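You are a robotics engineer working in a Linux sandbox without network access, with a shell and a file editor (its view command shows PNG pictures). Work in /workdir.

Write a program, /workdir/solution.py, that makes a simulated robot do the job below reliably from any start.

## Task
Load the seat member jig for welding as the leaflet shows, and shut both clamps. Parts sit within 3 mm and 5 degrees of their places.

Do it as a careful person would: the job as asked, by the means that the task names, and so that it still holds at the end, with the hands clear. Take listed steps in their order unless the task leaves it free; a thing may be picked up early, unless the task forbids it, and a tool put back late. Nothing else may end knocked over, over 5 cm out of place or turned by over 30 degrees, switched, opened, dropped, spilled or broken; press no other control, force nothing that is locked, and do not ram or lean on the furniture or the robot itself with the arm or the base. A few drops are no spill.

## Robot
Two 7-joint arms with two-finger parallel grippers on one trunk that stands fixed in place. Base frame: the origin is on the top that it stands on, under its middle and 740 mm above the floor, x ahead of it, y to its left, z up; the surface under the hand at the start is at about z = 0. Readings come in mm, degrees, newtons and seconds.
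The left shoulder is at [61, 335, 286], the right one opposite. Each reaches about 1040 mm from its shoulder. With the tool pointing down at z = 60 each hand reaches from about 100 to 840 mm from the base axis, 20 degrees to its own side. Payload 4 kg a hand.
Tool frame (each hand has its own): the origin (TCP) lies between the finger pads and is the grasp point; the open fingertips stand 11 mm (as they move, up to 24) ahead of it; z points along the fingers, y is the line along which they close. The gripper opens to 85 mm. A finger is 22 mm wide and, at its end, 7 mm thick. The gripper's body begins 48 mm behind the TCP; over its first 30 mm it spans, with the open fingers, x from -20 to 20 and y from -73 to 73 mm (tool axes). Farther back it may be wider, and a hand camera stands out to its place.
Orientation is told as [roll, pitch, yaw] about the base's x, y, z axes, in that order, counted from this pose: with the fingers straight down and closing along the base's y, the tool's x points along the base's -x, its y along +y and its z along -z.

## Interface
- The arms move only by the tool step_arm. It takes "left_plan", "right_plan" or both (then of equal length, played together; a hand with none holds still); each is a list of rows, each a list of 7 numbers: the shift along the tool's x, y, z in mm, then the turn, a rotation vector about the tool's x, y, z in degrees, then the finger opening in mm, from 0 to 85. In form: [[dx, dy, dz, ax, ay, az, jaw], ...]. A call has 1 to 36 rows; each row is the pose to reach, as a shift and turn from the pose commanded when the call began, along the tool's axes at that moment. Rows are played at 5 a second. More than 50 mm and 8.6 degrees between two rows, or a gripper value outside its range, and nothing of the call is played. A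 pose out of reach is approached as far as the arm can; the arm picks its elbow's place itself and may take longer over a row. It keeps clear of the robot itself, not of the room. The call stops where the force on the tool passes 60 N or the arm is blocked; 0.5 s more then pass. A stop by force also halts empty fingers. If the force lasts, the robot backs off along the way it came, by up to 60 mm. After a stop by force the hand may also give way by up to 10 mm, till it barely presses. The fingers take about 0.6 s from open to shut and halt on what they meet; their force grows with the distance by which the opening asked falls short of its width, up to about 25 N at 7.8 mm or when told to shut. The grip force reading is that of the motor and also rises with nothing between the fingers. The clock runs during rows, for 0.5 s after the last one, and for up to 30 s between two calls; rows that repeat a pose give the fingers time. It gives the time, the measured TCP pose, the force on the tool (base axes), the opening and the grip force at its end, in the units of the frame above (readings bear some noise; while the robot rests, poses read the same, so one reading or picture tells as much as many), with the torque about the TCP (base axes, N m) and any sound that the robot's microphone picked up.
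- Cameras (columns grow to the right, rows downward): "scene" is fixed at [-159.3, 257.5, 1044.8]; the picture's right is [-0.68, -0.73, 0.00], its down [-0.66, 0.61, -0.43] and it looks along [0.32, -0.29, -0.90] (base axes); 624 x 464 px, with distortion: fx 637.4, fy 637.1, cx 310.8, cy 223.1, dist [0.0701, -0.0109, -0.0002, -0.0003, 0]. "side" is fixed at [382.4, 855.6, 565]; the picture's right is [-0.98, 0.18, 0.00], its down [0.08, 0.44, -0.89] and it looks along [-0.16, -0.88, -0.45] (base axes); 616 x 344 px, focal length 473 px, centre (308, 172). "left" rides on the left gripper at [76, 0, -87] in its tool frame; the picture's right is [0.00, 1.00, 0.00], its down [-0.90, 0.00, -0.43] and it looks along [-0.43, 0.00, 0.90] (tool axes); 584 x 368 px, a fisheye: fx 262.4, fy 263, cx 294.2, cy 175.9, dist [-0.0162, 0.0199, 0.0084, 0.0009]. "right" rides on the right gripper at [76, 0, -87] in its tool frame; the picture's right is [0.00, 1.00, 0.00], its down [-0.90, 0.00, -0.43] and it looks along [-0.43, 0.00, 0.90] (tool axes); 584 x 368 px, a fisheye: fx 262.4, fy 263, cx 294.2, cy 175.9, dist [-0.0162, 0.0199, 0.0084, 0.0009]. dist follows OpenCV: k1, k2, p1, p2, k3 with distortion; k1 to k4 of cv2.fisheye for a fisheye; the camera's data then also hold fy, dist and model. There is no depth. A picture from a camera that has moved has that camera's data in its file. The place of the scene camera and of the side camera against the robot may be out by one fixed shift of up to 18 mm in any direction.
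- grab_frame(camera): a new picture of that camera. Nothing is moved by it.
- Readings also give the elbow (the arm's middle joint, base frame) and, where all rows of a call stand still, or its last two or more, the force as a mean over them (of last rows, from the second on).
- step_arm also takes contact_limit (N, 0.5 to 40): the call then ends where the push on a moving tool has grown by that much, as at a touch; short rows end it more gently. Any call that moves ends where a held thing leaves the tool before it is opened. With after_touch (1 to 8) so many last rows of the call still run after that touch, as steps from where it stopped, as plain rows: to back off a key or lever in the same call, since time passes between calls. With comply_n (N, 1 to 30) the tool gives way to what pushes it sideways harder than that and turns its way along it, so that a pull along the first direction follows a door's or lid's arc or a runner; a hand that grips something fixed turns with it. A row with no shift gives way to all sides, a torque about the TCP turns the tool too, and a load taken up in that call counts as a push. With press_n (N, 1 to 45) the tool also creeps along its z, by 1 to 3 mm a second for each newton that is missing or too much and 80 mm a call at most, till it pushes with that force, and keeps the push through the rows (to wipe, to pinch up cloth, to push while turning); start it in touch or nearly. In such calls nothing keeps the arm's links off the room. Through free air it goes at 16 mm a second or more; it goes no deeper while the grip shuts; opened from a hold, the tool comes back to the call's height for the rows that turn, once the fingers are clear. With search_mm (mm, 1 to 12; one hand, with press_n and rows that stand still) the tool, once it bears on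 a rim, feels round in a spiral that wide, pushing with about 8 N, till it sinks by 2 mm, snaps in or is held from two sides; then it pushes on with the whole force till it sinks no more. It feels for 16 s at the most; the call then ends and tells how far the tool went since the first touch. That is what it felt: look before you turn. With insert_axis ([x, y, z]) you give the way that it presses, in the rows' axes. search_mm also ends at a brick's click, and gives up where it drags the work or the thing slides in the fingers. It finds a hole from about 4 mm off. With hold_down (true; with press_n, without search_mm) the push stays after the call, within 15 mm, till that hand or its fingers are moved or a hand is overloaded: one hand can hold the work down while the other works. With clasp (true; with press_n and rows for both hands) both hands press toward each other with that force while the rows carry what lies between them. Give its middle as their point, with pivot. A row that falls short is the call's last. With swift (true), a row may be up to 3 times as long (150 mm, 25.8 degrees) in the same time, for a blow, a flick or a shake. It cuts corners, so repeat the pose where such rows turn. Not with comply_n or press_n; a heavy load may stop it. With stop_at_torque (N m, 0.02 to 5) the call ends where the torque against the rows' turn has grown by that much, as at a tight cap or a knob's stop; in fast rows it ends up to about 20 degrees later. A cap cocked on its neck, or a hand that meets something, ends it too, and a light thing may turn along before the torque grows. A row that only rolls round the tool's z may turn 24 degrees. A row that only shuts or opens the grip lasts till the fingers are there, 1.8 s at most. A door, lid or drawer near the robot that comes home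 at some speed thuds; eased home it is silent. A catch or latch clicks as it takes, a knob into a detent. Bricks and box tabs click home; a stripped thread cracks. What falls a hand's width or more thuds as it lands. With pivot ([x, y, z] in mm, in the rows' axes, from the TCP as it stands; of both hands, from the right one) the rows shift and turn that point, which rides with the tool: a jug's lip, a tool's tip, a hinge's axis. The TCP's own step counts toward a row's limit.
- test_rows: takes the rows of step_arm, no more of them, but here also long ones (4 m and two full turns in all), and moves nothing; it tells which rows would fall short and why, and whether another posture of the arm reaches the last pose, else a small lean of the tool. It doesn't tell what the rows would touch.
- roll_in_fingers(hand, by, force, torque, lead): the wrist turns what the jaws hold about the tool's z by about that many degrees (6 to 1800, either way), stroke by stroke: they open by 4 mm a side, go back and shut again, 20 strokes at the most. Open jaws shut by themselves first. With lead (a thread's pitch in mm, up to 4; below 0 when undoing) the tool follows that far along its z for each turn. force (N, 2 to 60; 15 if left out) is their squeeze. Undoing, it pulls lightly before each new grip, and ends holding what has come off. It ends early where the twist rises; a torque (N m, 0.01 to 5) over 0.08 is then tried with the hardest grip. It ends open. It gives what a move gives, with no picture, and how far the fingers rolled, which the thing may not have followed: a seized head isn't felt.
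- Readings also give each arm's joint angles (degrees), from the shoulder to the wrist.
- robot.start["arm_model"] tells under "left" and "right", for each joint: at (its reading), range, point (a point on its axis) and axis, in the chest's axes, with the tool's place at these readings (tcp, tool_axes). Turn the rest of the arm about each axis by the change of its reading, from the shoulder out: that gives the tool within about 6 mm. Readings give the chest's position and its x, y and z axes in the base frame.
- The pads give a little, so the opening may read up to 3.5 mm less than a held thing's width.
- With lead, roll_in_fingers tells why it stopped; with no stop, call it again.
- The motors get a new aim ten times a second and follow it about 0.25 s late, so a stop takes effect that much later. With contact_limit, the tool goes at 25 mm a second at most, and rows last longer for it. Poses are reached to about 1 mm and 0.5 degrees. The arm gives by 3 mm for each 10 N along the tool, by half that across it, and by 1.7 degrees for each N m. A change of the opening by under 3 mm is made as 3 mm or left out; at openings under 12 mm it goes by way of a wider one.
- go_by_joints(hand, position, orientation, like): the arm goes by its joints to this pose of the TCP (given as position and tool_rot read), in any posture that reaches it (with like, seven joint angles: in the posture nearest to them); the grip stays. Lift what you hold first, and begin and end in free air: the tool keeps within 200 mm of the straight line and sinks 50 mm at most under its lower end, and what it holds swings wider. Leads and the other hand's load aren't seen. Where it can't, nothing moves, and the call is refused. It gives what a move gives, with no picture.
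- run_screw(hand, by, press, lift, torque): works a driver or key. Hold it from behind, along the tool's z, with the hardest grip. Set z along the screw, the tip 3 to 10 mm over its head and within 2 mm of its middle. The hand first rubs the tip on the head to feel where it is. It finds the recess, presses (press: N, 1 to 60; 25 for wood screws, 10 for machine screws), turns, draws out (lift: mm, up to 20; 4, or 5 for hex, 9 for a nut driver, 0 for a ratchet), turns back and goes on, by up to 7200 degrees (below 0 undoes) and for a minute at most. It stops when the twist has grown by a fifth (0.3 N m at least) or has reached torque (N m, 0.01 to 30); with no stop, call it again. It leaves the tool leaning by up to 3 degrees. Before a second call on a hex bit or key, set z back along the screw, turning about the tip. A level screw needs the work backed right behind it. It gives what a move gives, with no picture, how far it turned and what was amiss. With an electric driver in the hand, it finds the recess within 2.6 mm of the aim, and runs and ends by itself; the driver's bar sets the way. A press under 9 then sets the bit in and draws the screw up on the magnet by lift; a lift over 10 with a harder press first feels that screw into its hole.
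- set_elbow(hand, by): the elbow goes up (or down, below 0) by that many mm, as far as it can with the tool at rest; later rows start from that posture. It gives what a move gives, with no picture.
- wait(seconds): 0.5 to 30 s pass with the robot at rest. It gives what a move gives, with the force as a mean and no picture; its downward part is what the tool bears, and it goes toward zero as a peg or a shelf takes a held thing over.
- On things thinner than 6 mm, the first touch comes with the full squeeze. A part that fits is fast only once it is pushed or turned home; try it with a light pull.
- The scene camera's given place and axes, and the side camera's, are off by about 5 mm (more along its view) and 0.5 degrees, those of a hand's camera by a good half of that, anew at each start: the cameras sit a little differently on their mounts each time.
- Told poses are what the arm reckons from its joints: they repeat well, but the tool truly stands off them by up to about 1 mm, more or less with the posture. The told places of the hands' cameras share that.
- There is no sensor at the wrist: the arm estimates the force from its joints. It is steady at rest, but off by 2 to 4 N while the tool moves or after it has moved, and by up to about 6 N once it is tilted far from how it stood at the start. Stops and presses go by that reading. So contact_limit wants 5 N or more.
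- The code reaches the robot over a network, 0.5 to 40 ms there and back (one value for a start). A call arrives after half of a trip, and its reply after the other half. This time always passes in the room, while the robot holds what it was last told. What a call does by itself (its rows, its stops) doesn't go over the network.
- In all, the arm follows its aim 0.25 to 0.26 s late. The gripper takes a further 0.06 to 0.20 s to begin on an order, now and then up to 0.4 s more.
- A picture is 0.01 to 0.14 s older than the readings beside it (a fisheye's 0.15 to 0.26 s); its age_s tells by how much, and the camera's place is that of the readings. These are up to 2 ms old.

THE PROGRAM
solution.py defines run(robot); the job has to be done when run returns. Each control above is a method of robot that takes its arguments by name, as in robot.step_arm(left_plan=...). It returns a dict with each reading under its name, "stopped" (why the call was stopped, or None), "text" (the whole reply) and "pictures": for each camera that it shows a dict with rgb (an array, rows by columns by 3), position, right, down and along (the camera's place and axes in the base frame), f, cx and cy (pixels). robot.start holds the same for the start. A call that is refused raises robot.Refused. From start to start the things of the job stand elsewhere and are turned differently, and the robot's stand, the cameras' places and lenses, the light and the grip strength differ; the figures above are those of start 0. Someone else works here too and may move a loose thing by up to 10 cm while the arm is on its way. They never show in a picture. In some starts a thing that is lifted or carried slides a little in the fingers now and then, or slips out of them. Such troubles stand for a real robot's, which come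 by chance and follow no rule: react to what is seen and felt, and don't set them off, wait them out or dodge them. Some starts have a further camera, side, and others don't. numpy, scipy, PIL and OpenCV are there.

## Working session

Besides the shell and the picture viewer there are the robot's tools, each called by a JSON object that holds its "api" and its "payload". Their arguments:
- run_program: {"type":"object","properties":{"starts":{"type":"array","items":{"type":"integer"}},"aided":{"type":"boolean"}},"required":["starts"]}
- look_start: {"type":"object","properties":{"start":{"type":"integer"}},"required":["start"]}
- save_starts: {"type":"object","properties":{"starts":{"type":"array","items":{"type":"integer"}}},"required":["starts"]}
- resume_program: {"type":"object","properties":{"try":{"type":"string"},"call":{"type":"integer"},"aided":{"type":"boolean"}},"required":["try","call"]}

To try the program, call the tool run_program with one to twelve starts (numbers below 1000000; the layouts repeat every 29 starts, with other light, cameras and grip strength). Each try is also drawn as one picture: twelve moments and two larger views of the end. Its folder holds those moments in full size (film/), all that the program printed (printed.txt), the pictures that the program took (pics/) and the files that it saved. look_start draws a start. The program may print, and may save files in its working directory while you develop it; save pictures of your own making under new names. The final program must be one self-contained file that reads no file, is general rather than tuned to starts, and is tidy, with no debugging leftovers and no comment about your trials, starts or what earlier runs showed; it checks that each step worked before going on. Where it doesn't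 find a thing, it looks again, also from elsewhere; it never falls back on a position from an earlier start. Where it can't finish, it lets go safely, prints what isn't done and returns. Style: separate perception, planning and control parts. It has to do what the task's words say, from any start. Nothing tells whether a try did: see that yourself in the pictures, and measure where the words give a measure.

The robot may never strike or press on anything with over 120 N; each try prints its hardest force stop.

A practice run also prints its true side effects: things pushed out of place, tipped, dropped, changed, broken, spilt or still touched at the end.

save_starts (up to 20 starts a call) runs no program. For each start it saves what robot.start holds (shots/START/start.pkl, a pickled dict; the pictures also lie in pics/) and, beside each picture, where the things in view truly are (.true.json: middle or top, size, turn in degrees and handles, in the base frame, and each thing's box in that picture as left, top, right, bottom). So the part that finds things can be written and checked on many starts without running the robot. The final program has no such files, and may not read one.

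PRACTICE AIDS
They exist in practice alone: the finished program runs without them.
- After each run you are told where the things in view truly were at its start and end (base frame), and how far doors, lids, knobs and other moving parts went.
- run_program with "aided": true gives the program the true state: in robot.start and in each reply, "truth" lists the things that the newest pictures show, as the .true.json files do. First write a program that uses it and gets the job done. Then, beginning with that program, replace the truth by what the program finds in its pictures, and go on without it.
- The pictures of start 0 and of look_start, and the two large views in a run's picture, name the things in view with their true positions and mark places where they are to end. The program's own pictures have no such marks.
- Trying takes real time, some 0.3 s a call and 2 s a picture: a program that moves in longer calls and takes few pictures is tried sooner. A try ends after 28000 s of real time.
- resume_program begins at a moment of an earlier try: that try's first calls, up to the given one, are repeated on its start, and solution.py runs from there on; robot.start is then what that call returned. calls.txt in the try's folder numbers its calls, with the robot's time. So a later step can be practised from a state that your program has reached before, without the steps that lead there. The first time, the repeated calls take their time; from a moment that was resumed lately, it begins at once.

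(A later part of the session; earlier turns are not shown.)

```bash
cd /workdir; ls dev runs; wc -l dev/[a-e]*.py
```

```text
dev:
a_models.py
b1_views.py
b2_parts.py
b3_room.py
b4_scene.py
build.sh
c1_routes.py
c2_grasps.py
c3_clamps.py
core.py
d_control.py
e1.py
e2.py
e3.py
e_job.py
e_survey.py
fitcore.py
jigpar.pkl
jigpar2.pkl
lg.py
lib0.py
m1.py
m2.py
t1.py
t2.py
t3.py
t4.py
t5.py
t6.py
t7.py
t8.py
t9.py
util.py
z_debug.py

runs:
004_start0
005_start1
006_start1
007_start0
007_start1
008_start12
008_start13
008_start2
008_start21
008_start25
008_start28
008_start3
008_start4
009_start1
010_start1
011_start13
011_start2
   378 dev/a_models.py
   228 dev/b1_views.py
   157 dev/b2_parts.py
    41 dev/b3_room.py
    67 dev/b4_scene.py
   202 dev/c1_routes.py
   143 dev/c2_grasps.py
    45 dev/c3_clamps.py
  1647 dev/core.py
   141 dev/d_control.py
    14 dev/e1.py
    42 dev/e2.py
    18 dev/e3.py
   245 dev/e_job.py
    53 dev/e_survey.py
  3421 total
```

```bash
cd /workdir; cat dev/a_models.py dev/b1_views.py
```

```text
"""Load the seat member jig as its leaflet shows, and shut both clamps.

The leaflet's steps: the channel over the four pins, a weld nut on each white
pin, the angle bracket on the pin by the red clamp with its upright toward the
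middle, the bridge bracket on the pin by the yellow clamp, both clamps shut.

The file has five parts: shapes, perception, planning, control and the job.
Lengths are in mm and angles in degrees; a pose is a 4 x 4 matrix.
"""
import heapq
import itertools
from dataclasses import dataclass
from functools import lru_cache

import cv2
import numpy as np
from scipy import ndimage
from scipy.sparse import csgraph
from scipy.spatial.transform import Rotation

HANDS = ("left", "right")


# =============================================================================
# Shapes: poses, and models of the jig, the parts and the gripper
# =============================================================================

UP = np.array([0.0, 0.0, 1.0])
FINGERS_DOWN = np.diag([-1.0, 1.0, -1.0, 1.0])


def pose(position=(0, 0, 0), rpy=(0, 0, 0)):
    result = np.eye(4)
    result[:3, :3] = Rotation.from_euler("xyz", rpy, degrees=True).as_matrix()
    result[:3, 3] = position
    return result


def tool_pose(position, rpy):
    """The pose of a tool whose orientation is given as the robot tells it."""
    return pose(position, rpy) @ FINGERS_DOWN


def tool_rpy(tool):
    return Rotation.from_matrix((tool @ FINGERS_DOWN)[:3, :3]).as_euler("xyz", degrees=True)


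def twist(values):
    """A pose from a shift and a rotation vector."""
    result = np.eye(4)
    result[:3, :3] = Rotation.from_rotvec(values[3:], degrees=True).as_matrix()
    result[:3, 3] = values[:3]
    return result


def twist_of(frame):
    return np.r_[frame[:3, 3], Rotation.from_matrix(frame[:3, :3]).as_rotvec(degrees=True)]


def inverse(frame):
    result = np.eye(4)
    result[:3, :3] = frame[:3, :3].T
    result[:3, 3] = -frame[:3, :3].T @ frame[:3, 3]
    return result


def shifted(frame, shift):
    result = frame.copy()
    result[:3, 3] += shift
    return result


def transform(frame, points):
    return np.asarray(points, float) @ frame[:3, :3].T + frame[:3, 3]


def separation(first, second):
    """The distance and the angle between two poses."""
    step = twist_of(inverse(first) @ second)
    return np.linalg.norm(step[:3]), np.linalg.norm(step[3:])


def unit(vectors):
    return vectors / (np.linalg.norm(vectors, axis=-1, keepdims=True) + 1e-9)


def wrap(angle):
    return (angle + 180) % 360 - 180


def heading(vector):
    return np.degrees(np.arctan2(vector[1], vector[0]))


def direction(angle):
    return np.array([np.cos(np.radians(angle)), np.sin(np.radians(angle)), 0.0])


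class Solid:
    """A convex body between two parallel polygons with equally many corners."""

    def __init__(self, corners):
        self.corners = corners = np.asarray(corners, float)
        n = len(corners) // 2
        faces = [(i, (i + 1) % n, i + n) for i in range(n)]
        faces += [(k, k + n // 3, k + 2 * n // 3) for k in (0, n)]
        a, b, c = corners[np.array(faces).T]
        normals = unit(np.cross(b - a, c - a))
        self.normals = normals * np.sign(np.sum((a - corners.mean(0)) * normals, 1))[:, None]
        self.offsets = np.sum(self.normals * a, 1)
        self.edges = [edge for i in range(n) for edge in (
            (i, (i + 1) % n, i, n), (i + n, (i + 1) % n + n, i, n + 1), (i, i + n, i, (i - 1) % n))]
        self.low, self.high = corners.min(0), corners.max(0)

    def moved(self, frame):
        return Solid(transform(frame, self.corners))

    def distance(self, points):
        """A lower bound of the distance to the body; below 0 inside it."""
        return (points @ self.normals.T - self.offsets).max(1)

    def ray_entry(self, eye, points):
        """How far toward each point a ray from the eye enters the body, as a fraction."""
        rate = (points - eye) @ self.normals.T
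        crossing = (self.offsets - self.normals @ eye) / np.where(rate == 0, 1e-9, rate)
        entry = np.where(rate < 0, crossing, -np.inf).max(1)
        leave = np.where(rate < 0, np.inf, crossing).min(1)
        return np.where((entry < leave) & (leave > 0), entry, np.inf)

    def edge_points(self, spacing):
        return np.vstack([np.linspace(a, b, int(np.linalg.norm(b - a) / spacing) + 2)
                          for a, b in (self.corners[list(edge[:2])] for edge in self.edges)])


def prism(polygon, axis, start, end):
    polygon = np.asarray(polygon, float)
    return Solid(np.vstack([np.insert(polygon, axis, level, 1) for level in (start, end)]))


def rectangle(x0, x1, y0, y1):
    return np.array([(x0, y0), (x1, y0), (x1, y1), (x0, y1)], float)


def box(x0, x1, y0, y1, z0, z1):
    return prism(rectangle(x0, x1, y0, y1), 2, z0, z1)


def circle(x, radius, corners=16):
    angles = (np.arange(corners) + 0.5) * 2 * np.pi / corners
    return np.c_[x + radius * np.cos(angles), radius * np.sin(angles)]


def at_height(polygon, z):
    return np.insert(polygon, 2, z, 1)


class Shape:
    """Solids, and the rims of holes or labels on their faces, sampled along their edges.

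    With creases, the edges between two visible faces count as part of its outline.
    """

    def __init__(self, solids, rims=(), spacing=3.0, creases=False):
        self.solids, self.creases = solids, creases
        edges = [(*solid.corners[[a, b]], *solid.normals[[f, g]], False)
                 for solid in solids for a, b, f, g in solid.edges]
        for rim, normal in rims:
            edges += [(a, b, normal, normal, True) for a, b in zip(rim, np.roll(rim, -1, 0))]
        samples = []
        for a, b, first, second, is_rim in edges:
            count = max(1, int(np.linalg.norm(b - a) / spacing))
            samples += [np.r_[a + (b - a) * (k + 0.5) / count, unit(b - a), first, second, is_rim]
                        for k in range(count)]
        samples = np.array(samples)
        self.points, self.tangents, self.first_face, self.second_face = np.split(samples[:, :12], 4, 1)
        self.is_rim = samples[:, 12] > 0
        self.corners = np.vstack([solid.corners for solid in solids])
        self.low, self.high = self.corners.min(0), self.corners.max(0)
        self.middle, self.radius = (self.low + self.high) / 2, np.linalg.norm(self.high - self.low) / 2

    def ray_entry(self, eye, points):
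        return np.min([solid.ray_entry(eye, points) for solid in self.solids], 0)

    def distance(self, points, within=25.0):
        """The distance from each point to the shape, where that is small."""
        result = np.full(len(points), within)
        close = np.flatnonzero(np.all((points > self.low - within) & (points < self.high + within), 1))
        for solid in self.solids:
            near = close[np.all((points[close] > solid.low - within) & (points[close] < solid.high + within), 1)]
            if len(near):
                result[near] = np.minimum(result[near], solid.distance(points[near]))
        return result

    def outline(self, eye):
        """The samples that an eye sees as an outline or a rim."""
        sight = eye - self.points
        first, second = np.sum(sight * self.first_face, 1) > 0, np.sum(sight * self.second_face, 1) > 0
        if self.creases:
            return np.flatnonzero(first | second)
        chosen = np.flatnonzero(np.where(self.is_rim, first, first != second))
        outward = unit(np.cross(self.tangents[chosen], sight[chosen]))
        faces = self.first_face[chosen] + self.second_face[chosen]
        outward *= np.sign(np.sum(outward * faces, 1))[:, None]
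        beside = self.points[chosen] + np.where(self.is_rim[chosen, None], 0.1 * faces, 0.4 * outward)
        behind = np.where(self.is_rim[chosen], 0.0, 3.0) / np.linalg.norm(sight[chosen], axis=1)
        return chosen[self.ray_entry(eye, beside) > 1 + behind]


def holes(centres, radii, bottom, top):
    """Both rims of each hole through a level face."""
    return [(at_height(circle(x, radius), z), side * UP)
            for x, radius in zip(centres, radii) for z, side in ((bottom, -1), (top, 1))]


# The jig's frame lies under its middle: x runs from the red clamp to the yellow one.
PLATE_TOP, REST_TOP, SHEET = 16.0, 36.0, 2.0
PIN_X = (-94.0, -36.0, 2.0, 72.0)
PIN_TOP = (63.0, 58.0, 58.0, 81.0)
PIN_TAPER = 8.0
PIVOT_X, PIVOT_Z = 172.0, 66.0
CLAMP_OPEN = 95.0
CLAMP_SIDES = {"red": -1, "yellow": 1}
HANDLE_START, HANDLE_END, HANDLE_RADIUS = 36.0, 94.0, 9.2
LABEL = rectangle(-75.3, 75.3, -60.3, -41.7)


def clamp_mount(side):
    """The frame of a clamp's pivot in the jig's frame; its x points away from the middle."""
    return pose((side * PIVOT_X, 0, PIVOT_Z), (0, 0, 0 if side > 0 else 180))


def build_jig():
    solids = [box(-204.7, 204.7, -64.8, 64.8, 0, PLATE_TOP)]
    solids += [box(x - 10.7, x + 10.7, -23.8, 23.8, PLATE_TOP - 1, REST_TOP) for x in (-116, -17, 110)]
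    solids += [prism(circle(x, 9), 2, PLATE_TOP, 34) for x in (PIN_X[0], PIN_X[3])]
    for x, top in zip(PIN_X, PIN_TOP):
        solids.append(prism(circle(x, 5), 2, PLATE_TOP, top - PIN_TAPER))
        solids.append(Solid(np.vstack([at_height(circle(x, 5), top - PIN_TAPER), at_height(circle(x, 1.5), top)])))
    for side in CLAMP_SIDES.values():
        solids.append(box(side * 150.6, side * 195.7, -21.7, 21.7, PLATE_TOP, 38))
        solids.append(prism([(-20, -28), (20, -28), (8, 8.5), (-8, 8.5)], 1, -9, 9).moved(clamp_mount(side)))
    return Shape(solids, [(at_height(LABEL, PLATE_TOP), UP)], spacing=4.0)


JIG = build_jig()

# A clamp's lever, shut, about its pivot: handle, stem, arm, pad and the pad's screw.
LEVER = Shape([prism(circle(0, HANDLE_RADIUS, 8), 2, HANDLE_START, HANDLE_END),
               box(-7, 7, -4, 4, 0, HANDLE_START), box(-64, 6, -5.6, 5.6, -6, 6),
               prism(circle(-56, 6.5, 8), 2, -25, -15), prism(circle(-56, 3, 8), 2, -15, 16)])


def lever_pose(jig, side, angle):
    return jig @ clamp_mount(side) @ pose(rpy=(0, angle, 0))


@dataclass(frozen=True)
class Grip:
    """Two opposite faces by which a part can be held: their axis, and the box between them."""
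    axis: int
    low: tuple
    high: tuple
    penalty: float = 0.0

    @property
    def width(self):
        return self.high[self.axis] - self.low[self.axis]


@dataclass(frozen=True, eq=False)
class Kind:
    """A kind of part. It looks the same after a turn by period; lies lists how it can rest."""
    name: str
    shape: Shape
    period: int
    grips: tuple
    lies: tuple
    golden: bool = False

    def resting(self, lie, x, y, yaw, level=0.0):
        """Its pose when it rests in this way with its middle over (x, y)."""
        turned = pose(rpy=(0, 0, yaw)) @ pose(rpy=lie)
        middle = transform(turned, self.shape.middle)
        return shifted(turned, (x - middle[0], y - middle[1], level - transform(turned, self.shape.corners)[:, 2].min()))

    def twins(self, frame):
        return [frame @ pose(rpy=(0, 0, turn)) for turn in range(0, 360, self.period)]


UPRIGHT = (0, 0, 0)

CHANNEL = Kind(
    "channel",
    Shape([box(-130, 130, -29, 29, 0, SHEET), box(-130, 130, 27, 29, 0, 15), box(-130, 130, -29, -27, 0, 15)],
          holes(PIN_X, (5.25, 6.25, 6.25, 5.25), 0, SHEET)),
    360, tuple(Grip(1, (x - 20, -29, 0), (x + 20, 29, 16), abs(x) / 8) for x in (0, -20, 20)),
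    (UPRIGHT, (180, 0, 0), (90, 0, 0), (-90, 0, 0)))

NUT = Kind(
    "weld nut",
    Shape([box(-9.4, 9.4, -9.4, 9.4, 0, 10)], holes((0,), (6.0,), 0, 10), spacing=1.5, creases=True),
    90, tuple(Grip(axis, (-9.5, -9.5, 0), (9.5, 9.5, 10)) for axis in (0, 1)),
    (UPRIGHT, (90, 0, 0)))

ANGLE_HOLE = 4.4
ANGLE = Kind(
    "angle bracket",
    Shape([box(-29, 29, -25.4, 25.4, 0, SHEET),
           prism([(-25.4, 0), (25.4, 0), (25.4, 25), (12, 41.5), (-12, 41.5), (-25.4, 25)], 0, 27, 29)],
          holes((ANGLE_HOLE,), (5.3,), 0, SHEET), spacing=2.0),
    360, (Grip(0, (27, -20, 17), (29, 20, 42)), Grip(1, (8, -25.5, 0), (40, 25.5, 25), 4.0)),
    (UPRIGHT, (0, 90, 0), (90, 0, 0), (-90, 0, 0), (0, -144.5, 0)))

BRIDGE = Kind(
    "bridge bracket",
    Shape([box(-23, 23, -25.4, 25.4, 23, 25)]
          + [box(side * 21, side * 23, -25.4, 25.4, 0, 25) for side in (-1, 1)]
          + [box(side * 21, side * 48.2, -25.4, 25.4, 0, SHEET) for side in (-1, 1)],
          holes((0,), (5.3,), 23, 25), spacing=2.0),
    180, (Grip(0, (-23, -25, 3), (23, 25, 25)), Grip(1, (-23, -25.5, 13), (23, 25.5, 25), 4.0)),
    (UPRIGHT, (180, 0, 0), (90, 0, 0)), golden=True)

CHANNEL_FLOOR = REST_TOP + SHEET


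@dataclass(frozen=True, eq=False)
class Seat:
    """A part's place in the jig's frame, and how far above it the part is clear of its pins."""
    name: str
    kind: Kind
    place: np.ndarray
    entry: float


SEATS = (
    Seat("the channel", CHANNEL, pose((0, 0, REST_TOP)), PIN_TOP[3] - REST_TOP),
    Seat("the first weld nut", NUT, pose((PIN_X[1], 0, CHANNEL_FLOOR)), PIN_TOP[1] - CHANNEL_FLOOR),
    Seat("the second weld nut", NUT, pose((PIN_X[2], 0, CHANNEL_FLOOR)), PIN_TOP[2] - CHANNEL_FLOOR),
    Seat("the angle bracket", ANGLE, pose((PIN_X[0] - ANGLE_HOLE, 0, CHANNEL_FLOOR)), PIN_TOP[0] - CHANNEL_FLOOR),
    Seat("the bridge bracket", BRIDGE, pose((PIN_X[3], 0, CHANNEL_FLOOR)), PIN_TOP[3] - CHANNEL_FLOOR - 23))


def trunk_shape(camera):
    """The robot's trunk, with the pole that leads up to its scene camera."""
    foot, ring = np.array([0.0, 0.0, 115.0]), at_height(circle(0, 22, 8), 0)
    return Shape([prism(circle(0, 48), 2, 0, 60), box(-45, 40, -36, 36, 60, 90), box(-125, 72, -27, 27, 85, 120),
                  Solid(np.vstack([foot + ring, camera + ring]))], spacing=50.0)


JAW_OPEN = 85.0
PAD_HALF_WIDTH, PAD_LENGTH = 11.0, 37.5


def fingertip_reach(opening):
    """How far the fingertips stand ahead of the TCP; they swing forward as they shut."""
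    return float(np.interp(opening, (0, 20, 32, 45, 60, 72, 85), (24.0, 24.2, 23.6, 22.1, 19.2, 15.7, 10.9)))


@lru_cache(maxsize=None)
def gripper_solids(opening):
    """The gripper in the tool's frame, as pairs of a solid and the clearance that it should keep."""
    tip, inner = fingertip_reach(opening), opening / 2
    elbow_y, elbow_z = np.interp(opening, (0, 45, 85), (62, 67, 70)), np.interp(opening, (0, 45, 85), (-60, -73, -86))
    solids = [(box(-20, 20, -42, 42, -102, -48), 4.0), (box(-54, -30, -20, 20, -122, -81), 6.0),
              (box(62, 102, -18, 18, -118, -80), 6.0), (box(30, 84, -48, 48, -175, -145), 8.0),
              (prism(circle(0, 45, 8), 2, -310, -100), 8.0)]
    for side in (-1, 1):
        link = np.array([(inner + 2, tip - 39), (inner + 14, tip - 38), (inner + 31, tip - 44),
                         (elbow_y, elbow_z), (38, -95), (min(inner + 2, 15), -75)])
        solids += [(box(-11, 11, side * inner, side * (inner + 7.5), tip - PAD_LENGTH, tip), 1.0),
                   (box(-8, 8, side * (inner + 7), side * (inner + 12.5), tip - 39, tip - 9), 0.5),
                   (prism(link * (side, 1), 0, -18, 18), 3.0)]
    return solids


@lru_cache(maxsize=None)
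def gripper_shape(opening):
    return Shape([solid for solid, _ in gripper_solids(opening)], spacing=50.0)


# =============================================================================
# Perception: pictures, fitting shapes to their edges, finding things
# =============================================================================

class View:
    """One picture, with its camera's geometry. mounts holds each camera's correction."""

    def __init__(self, camera, picture, mounts, tool=None, opening=JAW_OPEN):
        self.camera, self.mounts, self.tool = camera, mounts, tool
        self.gripper = None if tool is None else gripper_shape(round(opening))
        self.rgb = np.asarray(picture["rgb"], np.float32)
        self.lens = {key: picture.get(key) for key in ("f", "fy", "cx", "cy", "dist", "model")}
        self.told = np.eye(4)
        axes = np.column_stack([picture["right"], picture["down"], picture["along"]])
        self.told[:3, :3] = Rotation.from_matrix(axes).as_matrix()
        self.told[:3, 3] = picture["position"]
        self.tones = np.sqrt(self.rgb * 255 + 800)
        self.usable = self._usable_pixels()
        self.bare = self._bare_table()

    @property
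    def frame(self):
        return self.told @ twist(self.mounts.get(self.camera, np.zeros(6)))

    @property
    def eye(self):
        return self.frame[:3, 3]

    def project(self, points):
        """Pixel coordinates of points in the base frame; far outside for what is out of sight."""
        x, y, z = np.moveaxis(transform(inverse(self.frame), points), -1, 0)
        lens, k = self.lens, self.lens["dist"]
        if lens["model"] == "fisheye":
            radius = np.hypot(x, y) + 1e-9
            angle = np.minimum(np.arctan2(radius, z), 1.5)
            scale = angle * np.polyval([k[3], k[2], k[1], k[0], 1], angle ** 2) / radius
            a, b = x * scale, y * scale
        else:
            depth = np.maximum(z, np.hypot(x, y) / 1.5 + 1e-9)
            a, b = x / depth, y / depth
            if k is not None:
                r2 = a * a + b * b
                scale = np.polyval([k[4], k[1], k[0], 1], r2)
                a, b = (a * scale + 2 * k[2] * a * b + k[3] * (r2 + 2 * a * a),
                        b * scale + k[2] * (r2 + 2 * b * b) + 2 * k[3] * a * b)
        return np.stack([lens["f"] * a + lens["cx"], (lens["fy"] or lens["f"]) * b + lens["cy"]], -1)

    def pixel_size(self, point):
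        """How many mm one pixel spans at this point."""
        return np.linalg.norm(point - self.eye) / self.lens["f"]

    def sees(self, points):
        return sample(self.usable, self.project(points)) > 0.5

    def _usable_pixels(self):
        """1 inside the lens's circle and beside the hand's own fingers."""
        usable = np.zeros(self.rgb.shape[:2], np.uint8)
        usable[2:-2, 2:-2] = 1
        if self.lens["model"] == "fisheye":
            rows, columns = np.indices(usable.shape)
            usable[np.hypot(columns - self.lens["cx"], rows - self.lens["cy"]) > 1.06 * self.lens["f"]] = 0
        if self.gripper is not None:
            margin = 2 if self.camera in self.mounts else 20
            for solid in self.gripper.solids:
                if solid.high[2] > -50:
                    pixels = self.project(transform(self.tool, solid.edge_points(10)))
                    hull = cv2.convexHull(np.round(pixels).astype(np.int32))
                    cv2.fillConvexPoly(usable, hull, 0)
                    cv2.polylines(usable, [hull], True, 0, 2 * margin)
        return usable.astype(np.float32)

    def _bare_table(self):
        """From 0 on things to 1 on the bare green table top; metal that mirrors it is darker."""
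        logs = np.log(cv2.GaussianBlur(self.rgb, (0, 0), 0.6) + 20)
        red, green, blue = np.moveaxis(logs, -1, 0)
        greenness = np.minimum(green - red, green - blue + 0.15)
        like_table = (greenness > 0.15) & (green - blue < 0.33) & (green - blue > 0.05) & (self.usable > 0)
        if like_table.sum() < 500:
            return np.zeros_like(self.usable)
        by_colour = (greenness - np.median(greenness[like_table]) + 0.16) / 0.14
        by_brightness = (green - np.median(green[like_table]) + 0.5) / 0.2
        return np.clip(np.minimum(by_colour, by_brightness) + 0.5, 0, 1).astype(np.float32)


def sample(image, pixels, smooth=cv2.INTER_LINEAR):
    """The image's values at these pixel coordinates; 0 outside of it."""
    flat = np.reshape(pixels, (-1, 2)).astype(np.float32)
    padded = np.pad(flat, ((0, 512 - len(flat) % 512), (0, 0))).reshape(-1, 512, 2)
    values = cv2.remap(image, padded, None, smooth)
    return values.reshape(-1, *image.shape[2:])[:len(flat)].reshape(*np.shape(pixels)[:-1], *image.shape[2:])


def level_grid(corner, size, step, z=0.0):
    """Points of a level grid; its first index runs along y and its second along x."""
    x, y = np.meshgrid(corner[0] + step * np.arange(size[0]), corner[1] + step * np.arange(size[1]))
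    return np.stack([x, y, np.full_like(x, z, float)], -1)


@dataclass
class Edges:
    """A shape's outline in one view, and the picture's edges that were found beside it."""
    view: View
    points: np.ndarray
    normals: np.ndarray
    found: np.ndarray
    weights: np.ndarray
    is_rim: np.ndarray

    def misses(self, frame):
        return np.sum((self.found - self.view.project(transform(frame, self.points))) * self.normals, 1)


def find_edges(view, shape, frame, reach, hiders=()):
    """Look for the picture's edges up to reach pixels beside the shape's outline."""
    eye = view.eye
    chosen = shape.outline(transform(inverse(frame), eye))
    points = transform(frame, shape.points[chosen])
    visible = view.sees(points)
    for other, other_frame in hiders:
        back = inverse(other_frame)
        visible &= other.ray_entry(transform(back, eye), transform(back, points + 2 * unit(eye - points))) > 1
    chosen, points = chosen[visible], points[visible]
    pixels = view.project(points)
    along = unit(view.project(points + 0.5 * shape.tangents[chosen] @ frame[:3, :3].T) - pixels)
    normals = np.c_[-along[:, 1], along[:, 0]]
    steps = np.arange(-reach - 1, reach + 1.01, 0.25)
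    lines = pixels[:, None] + normals[:, None] * steps[:, None]
    profile = np.mean([sample(view.tones, lines + k * along[:, None], cv2.INTER_CUBIC) for k in (-1, 0, 1)], 0)
    contrast = np.linalg.norm(profile[:, 6:] - profile[:, :-6], axis=2)
    before, here, after, steps = contrast[:, :-2], contrast[:, 1:-1], contrast[:, 2:], steps[4:-4]
    merit = np.where((here > before) & (here >= after), here * np.exp(-(steps / reach) ** 2), 0)
    best = np.arange(len(merit)), merit.argmax(1)
    bend = np.minimum(before[best] - 2 * here[best] + after[best], -1e-6)
    offsets = steps[best[1]] + np.clip(0.125 * (before[best] - after[best]) / bend, -0.25, 0.25)
    weights = np.where(merit[best] > 0, np.clip((here[best] - 4) / 8, 0, 1), 0)
    return Edges(view, shape.points[chosen], normals, pixels + normals * offsets[:, None], weights,
                 shape.is_rim[chosen])


def twist_rates(edges, frame, about):
    """How fast each outline point crosses its edge as the shape shifts and turns in the frame about."""
    points = transform(frame, edges.points)
    pixels = edges.view.project(points)
    rates = np.column_stack([np.sum((edges.view.project(points + 0.1 * axis) - pixels) * edges.normals, 1) / 0.1
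                             for axis in about[:3, :3].T])
    return np.hstack([rates, np.radians(np.cross(transform(inverse(about), points), rates))])


ON_TABLE = np.array([20.0, 20.0, 1e-3, 1e-3, 1e-3, 20.0])
MOUNT_DOUBT = np.array([4.0, 4.0, 4.0, 0.35, 0.35, 0.35])
EDGE_DOUBT = 2.0


def fit_shape(views, shape, frame, reaches, doubt=ON_TABLE, axes=None, hiders=(), calibrate=()):
    """Move the shape till its outline lies on the pictures' edges.

    doubt tells how far it may shift along and turn about the frame axes (by default
    the base's axes at its middle). The mounts of the cameras named in calibrate are
    fitted along with it.
    """
    axes = pose(transform(frame, shape.middle)) if axes is None else axes
    mounts = views[0].mounts
    placed = lambda values: axes @ twist(values[:6]) @ inverse(axes) @ frame
    values = np.concatenate([np.zeros(6)] + [mounts.get(camera, np.zeros(6)) for camera in calibrate])
    stiffness = (EDGE_DOUBT / np.concatenate(
        [doubt] + [MOUNT_DOUBT * (1 if camera in HANDS else 2.5) for camera in calibrate])) ** 2
    for reach in reaches:
        now, blocks = placed(values), []
        for view in views:
            edges = find_edges(view, shape, now, reach, hiders)
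            rates = np.zeros((len(edges.points), len(values)))
            rates[:, :6] = twist_rates(edges, now, axes)
            if view.camera in calibrate:
                first = 6 + 6 * calibrate.index(view.camera)
                rates[:, first:first + 6] = -twist_rates(edges, now, view.frame)
            blocks.append((rates, edges.misses(now), edges.weights))
        rates, misses, weights = (np.concatenate(column) for column in zip(*blocks))
        step = np.zeros(len(values))
        for spread in reach * np.array([1.0, 0.6, 0.4, 0.3, 0.25, 0.25]):
            robust = weights / (1 + ((misses - rates @ step) / spread) ** 2)
            step = np.linalg.solve(rates.T @ (rates * robust[:, None]) + np.diag(stiffness),
                                   rates.T @ (robust * misses) - stiffness * values)
        values = values + step
        for index, camera in enumerate(calibrate):
            mounts[camera] = values[6 + 6 * index:12 + 6 * index]
    return placed(values)


def edge_support(views, shape, frame, hiders=()):
    """The share of the shape's visible outline and rims that lies on edges; the worse of the two counts more."""
    found = [find_edges(view, shape, frame, 2.5, hiders) for view in views]
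    hits = np.concatenate([edges.weights * np.exp(-(edges.misses(frame) / 1.1) ** 2) for edges in found])
    is_rim = np.concatenate([edges.is_rim for edges in found])
    if len(hits) < 12:
        return 0.0
    shares = [hits[group].mean() for group in (is_rim, ~is_rim) if group.sum() >= 6]
    return float(0.6 * min(shares) + 0.4 * np.mean(shares))


def spot_jig(views):
    """The jig's rough pose, from its blue plate and its yellow label and blocks; None if unseen."""
    step, corner, half = 5.0, (-300.0, -1000.0), 45
    grid = level_grid(corner, (280, 400), step, PLATE_TOP)
    blue, yellow, weight = (np.zeros(grid.shape[:2], np.float32) for _ in range(3))
    for view in views:
        pixels = view.project(grid)
        red_, green_, blue_ = np.moveaxis(np.log(sample(view.rgb, pixels) + 20), -1, 0)
        seen = sample(view.usable, pixels)
        blue += seen * ((blue_ - red_ > 0.3) & (blue_ - green_ > 0.15))
        yellow += seen * ((red_ - blue_ > 0.6) & (green_ - blue_ > 0.45))
        weight += seen
    blue, yellow = blue / np.maximum(weight, 1), yellow / np.maximum(weight, 1)
    best = (0.0, None)
    around = level_grid((-half * step,) * 2, (2 * half + 1,) * 2, step)
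    for yaw in range(0, 360, 3):
        x, y, _ = np.moveaxis(transform(pose(rpy=(0, 0, -yaw)), around), -1, 0)
        plate, rim = (abs(x) < 205) & (abs(y) < 65), (abs(x) < 220) & (abs(y) < 80)
        label = (abs(x) < 75) & (abs(y + 51) < 9)
        blocks = (abs(abs(x) - PIVOT_X) < 23) & (abs(y) < 22)
        mean = lambda mask: (mask / mask.sum()).astype(np.float32)
        score = (cv2.filter2D(blue, -1, mean(plate & ~label & ~blocks) - mean(rim & ~plate))
                 + cv2.filter2D(yellow, -1, 0.5 * mean(label) + 0.3 * mean(blocks) - 0.8 * mean(plate)))
        if score.max() > best[0]:
            x, y, _ = grid[np.unravel_index(score.argmax(), score.shape)]
            best = (score.max(), pose((x, y, 0), (0, 0, yaw)))
    return best[1] if best[0] > 0.4 else None
```

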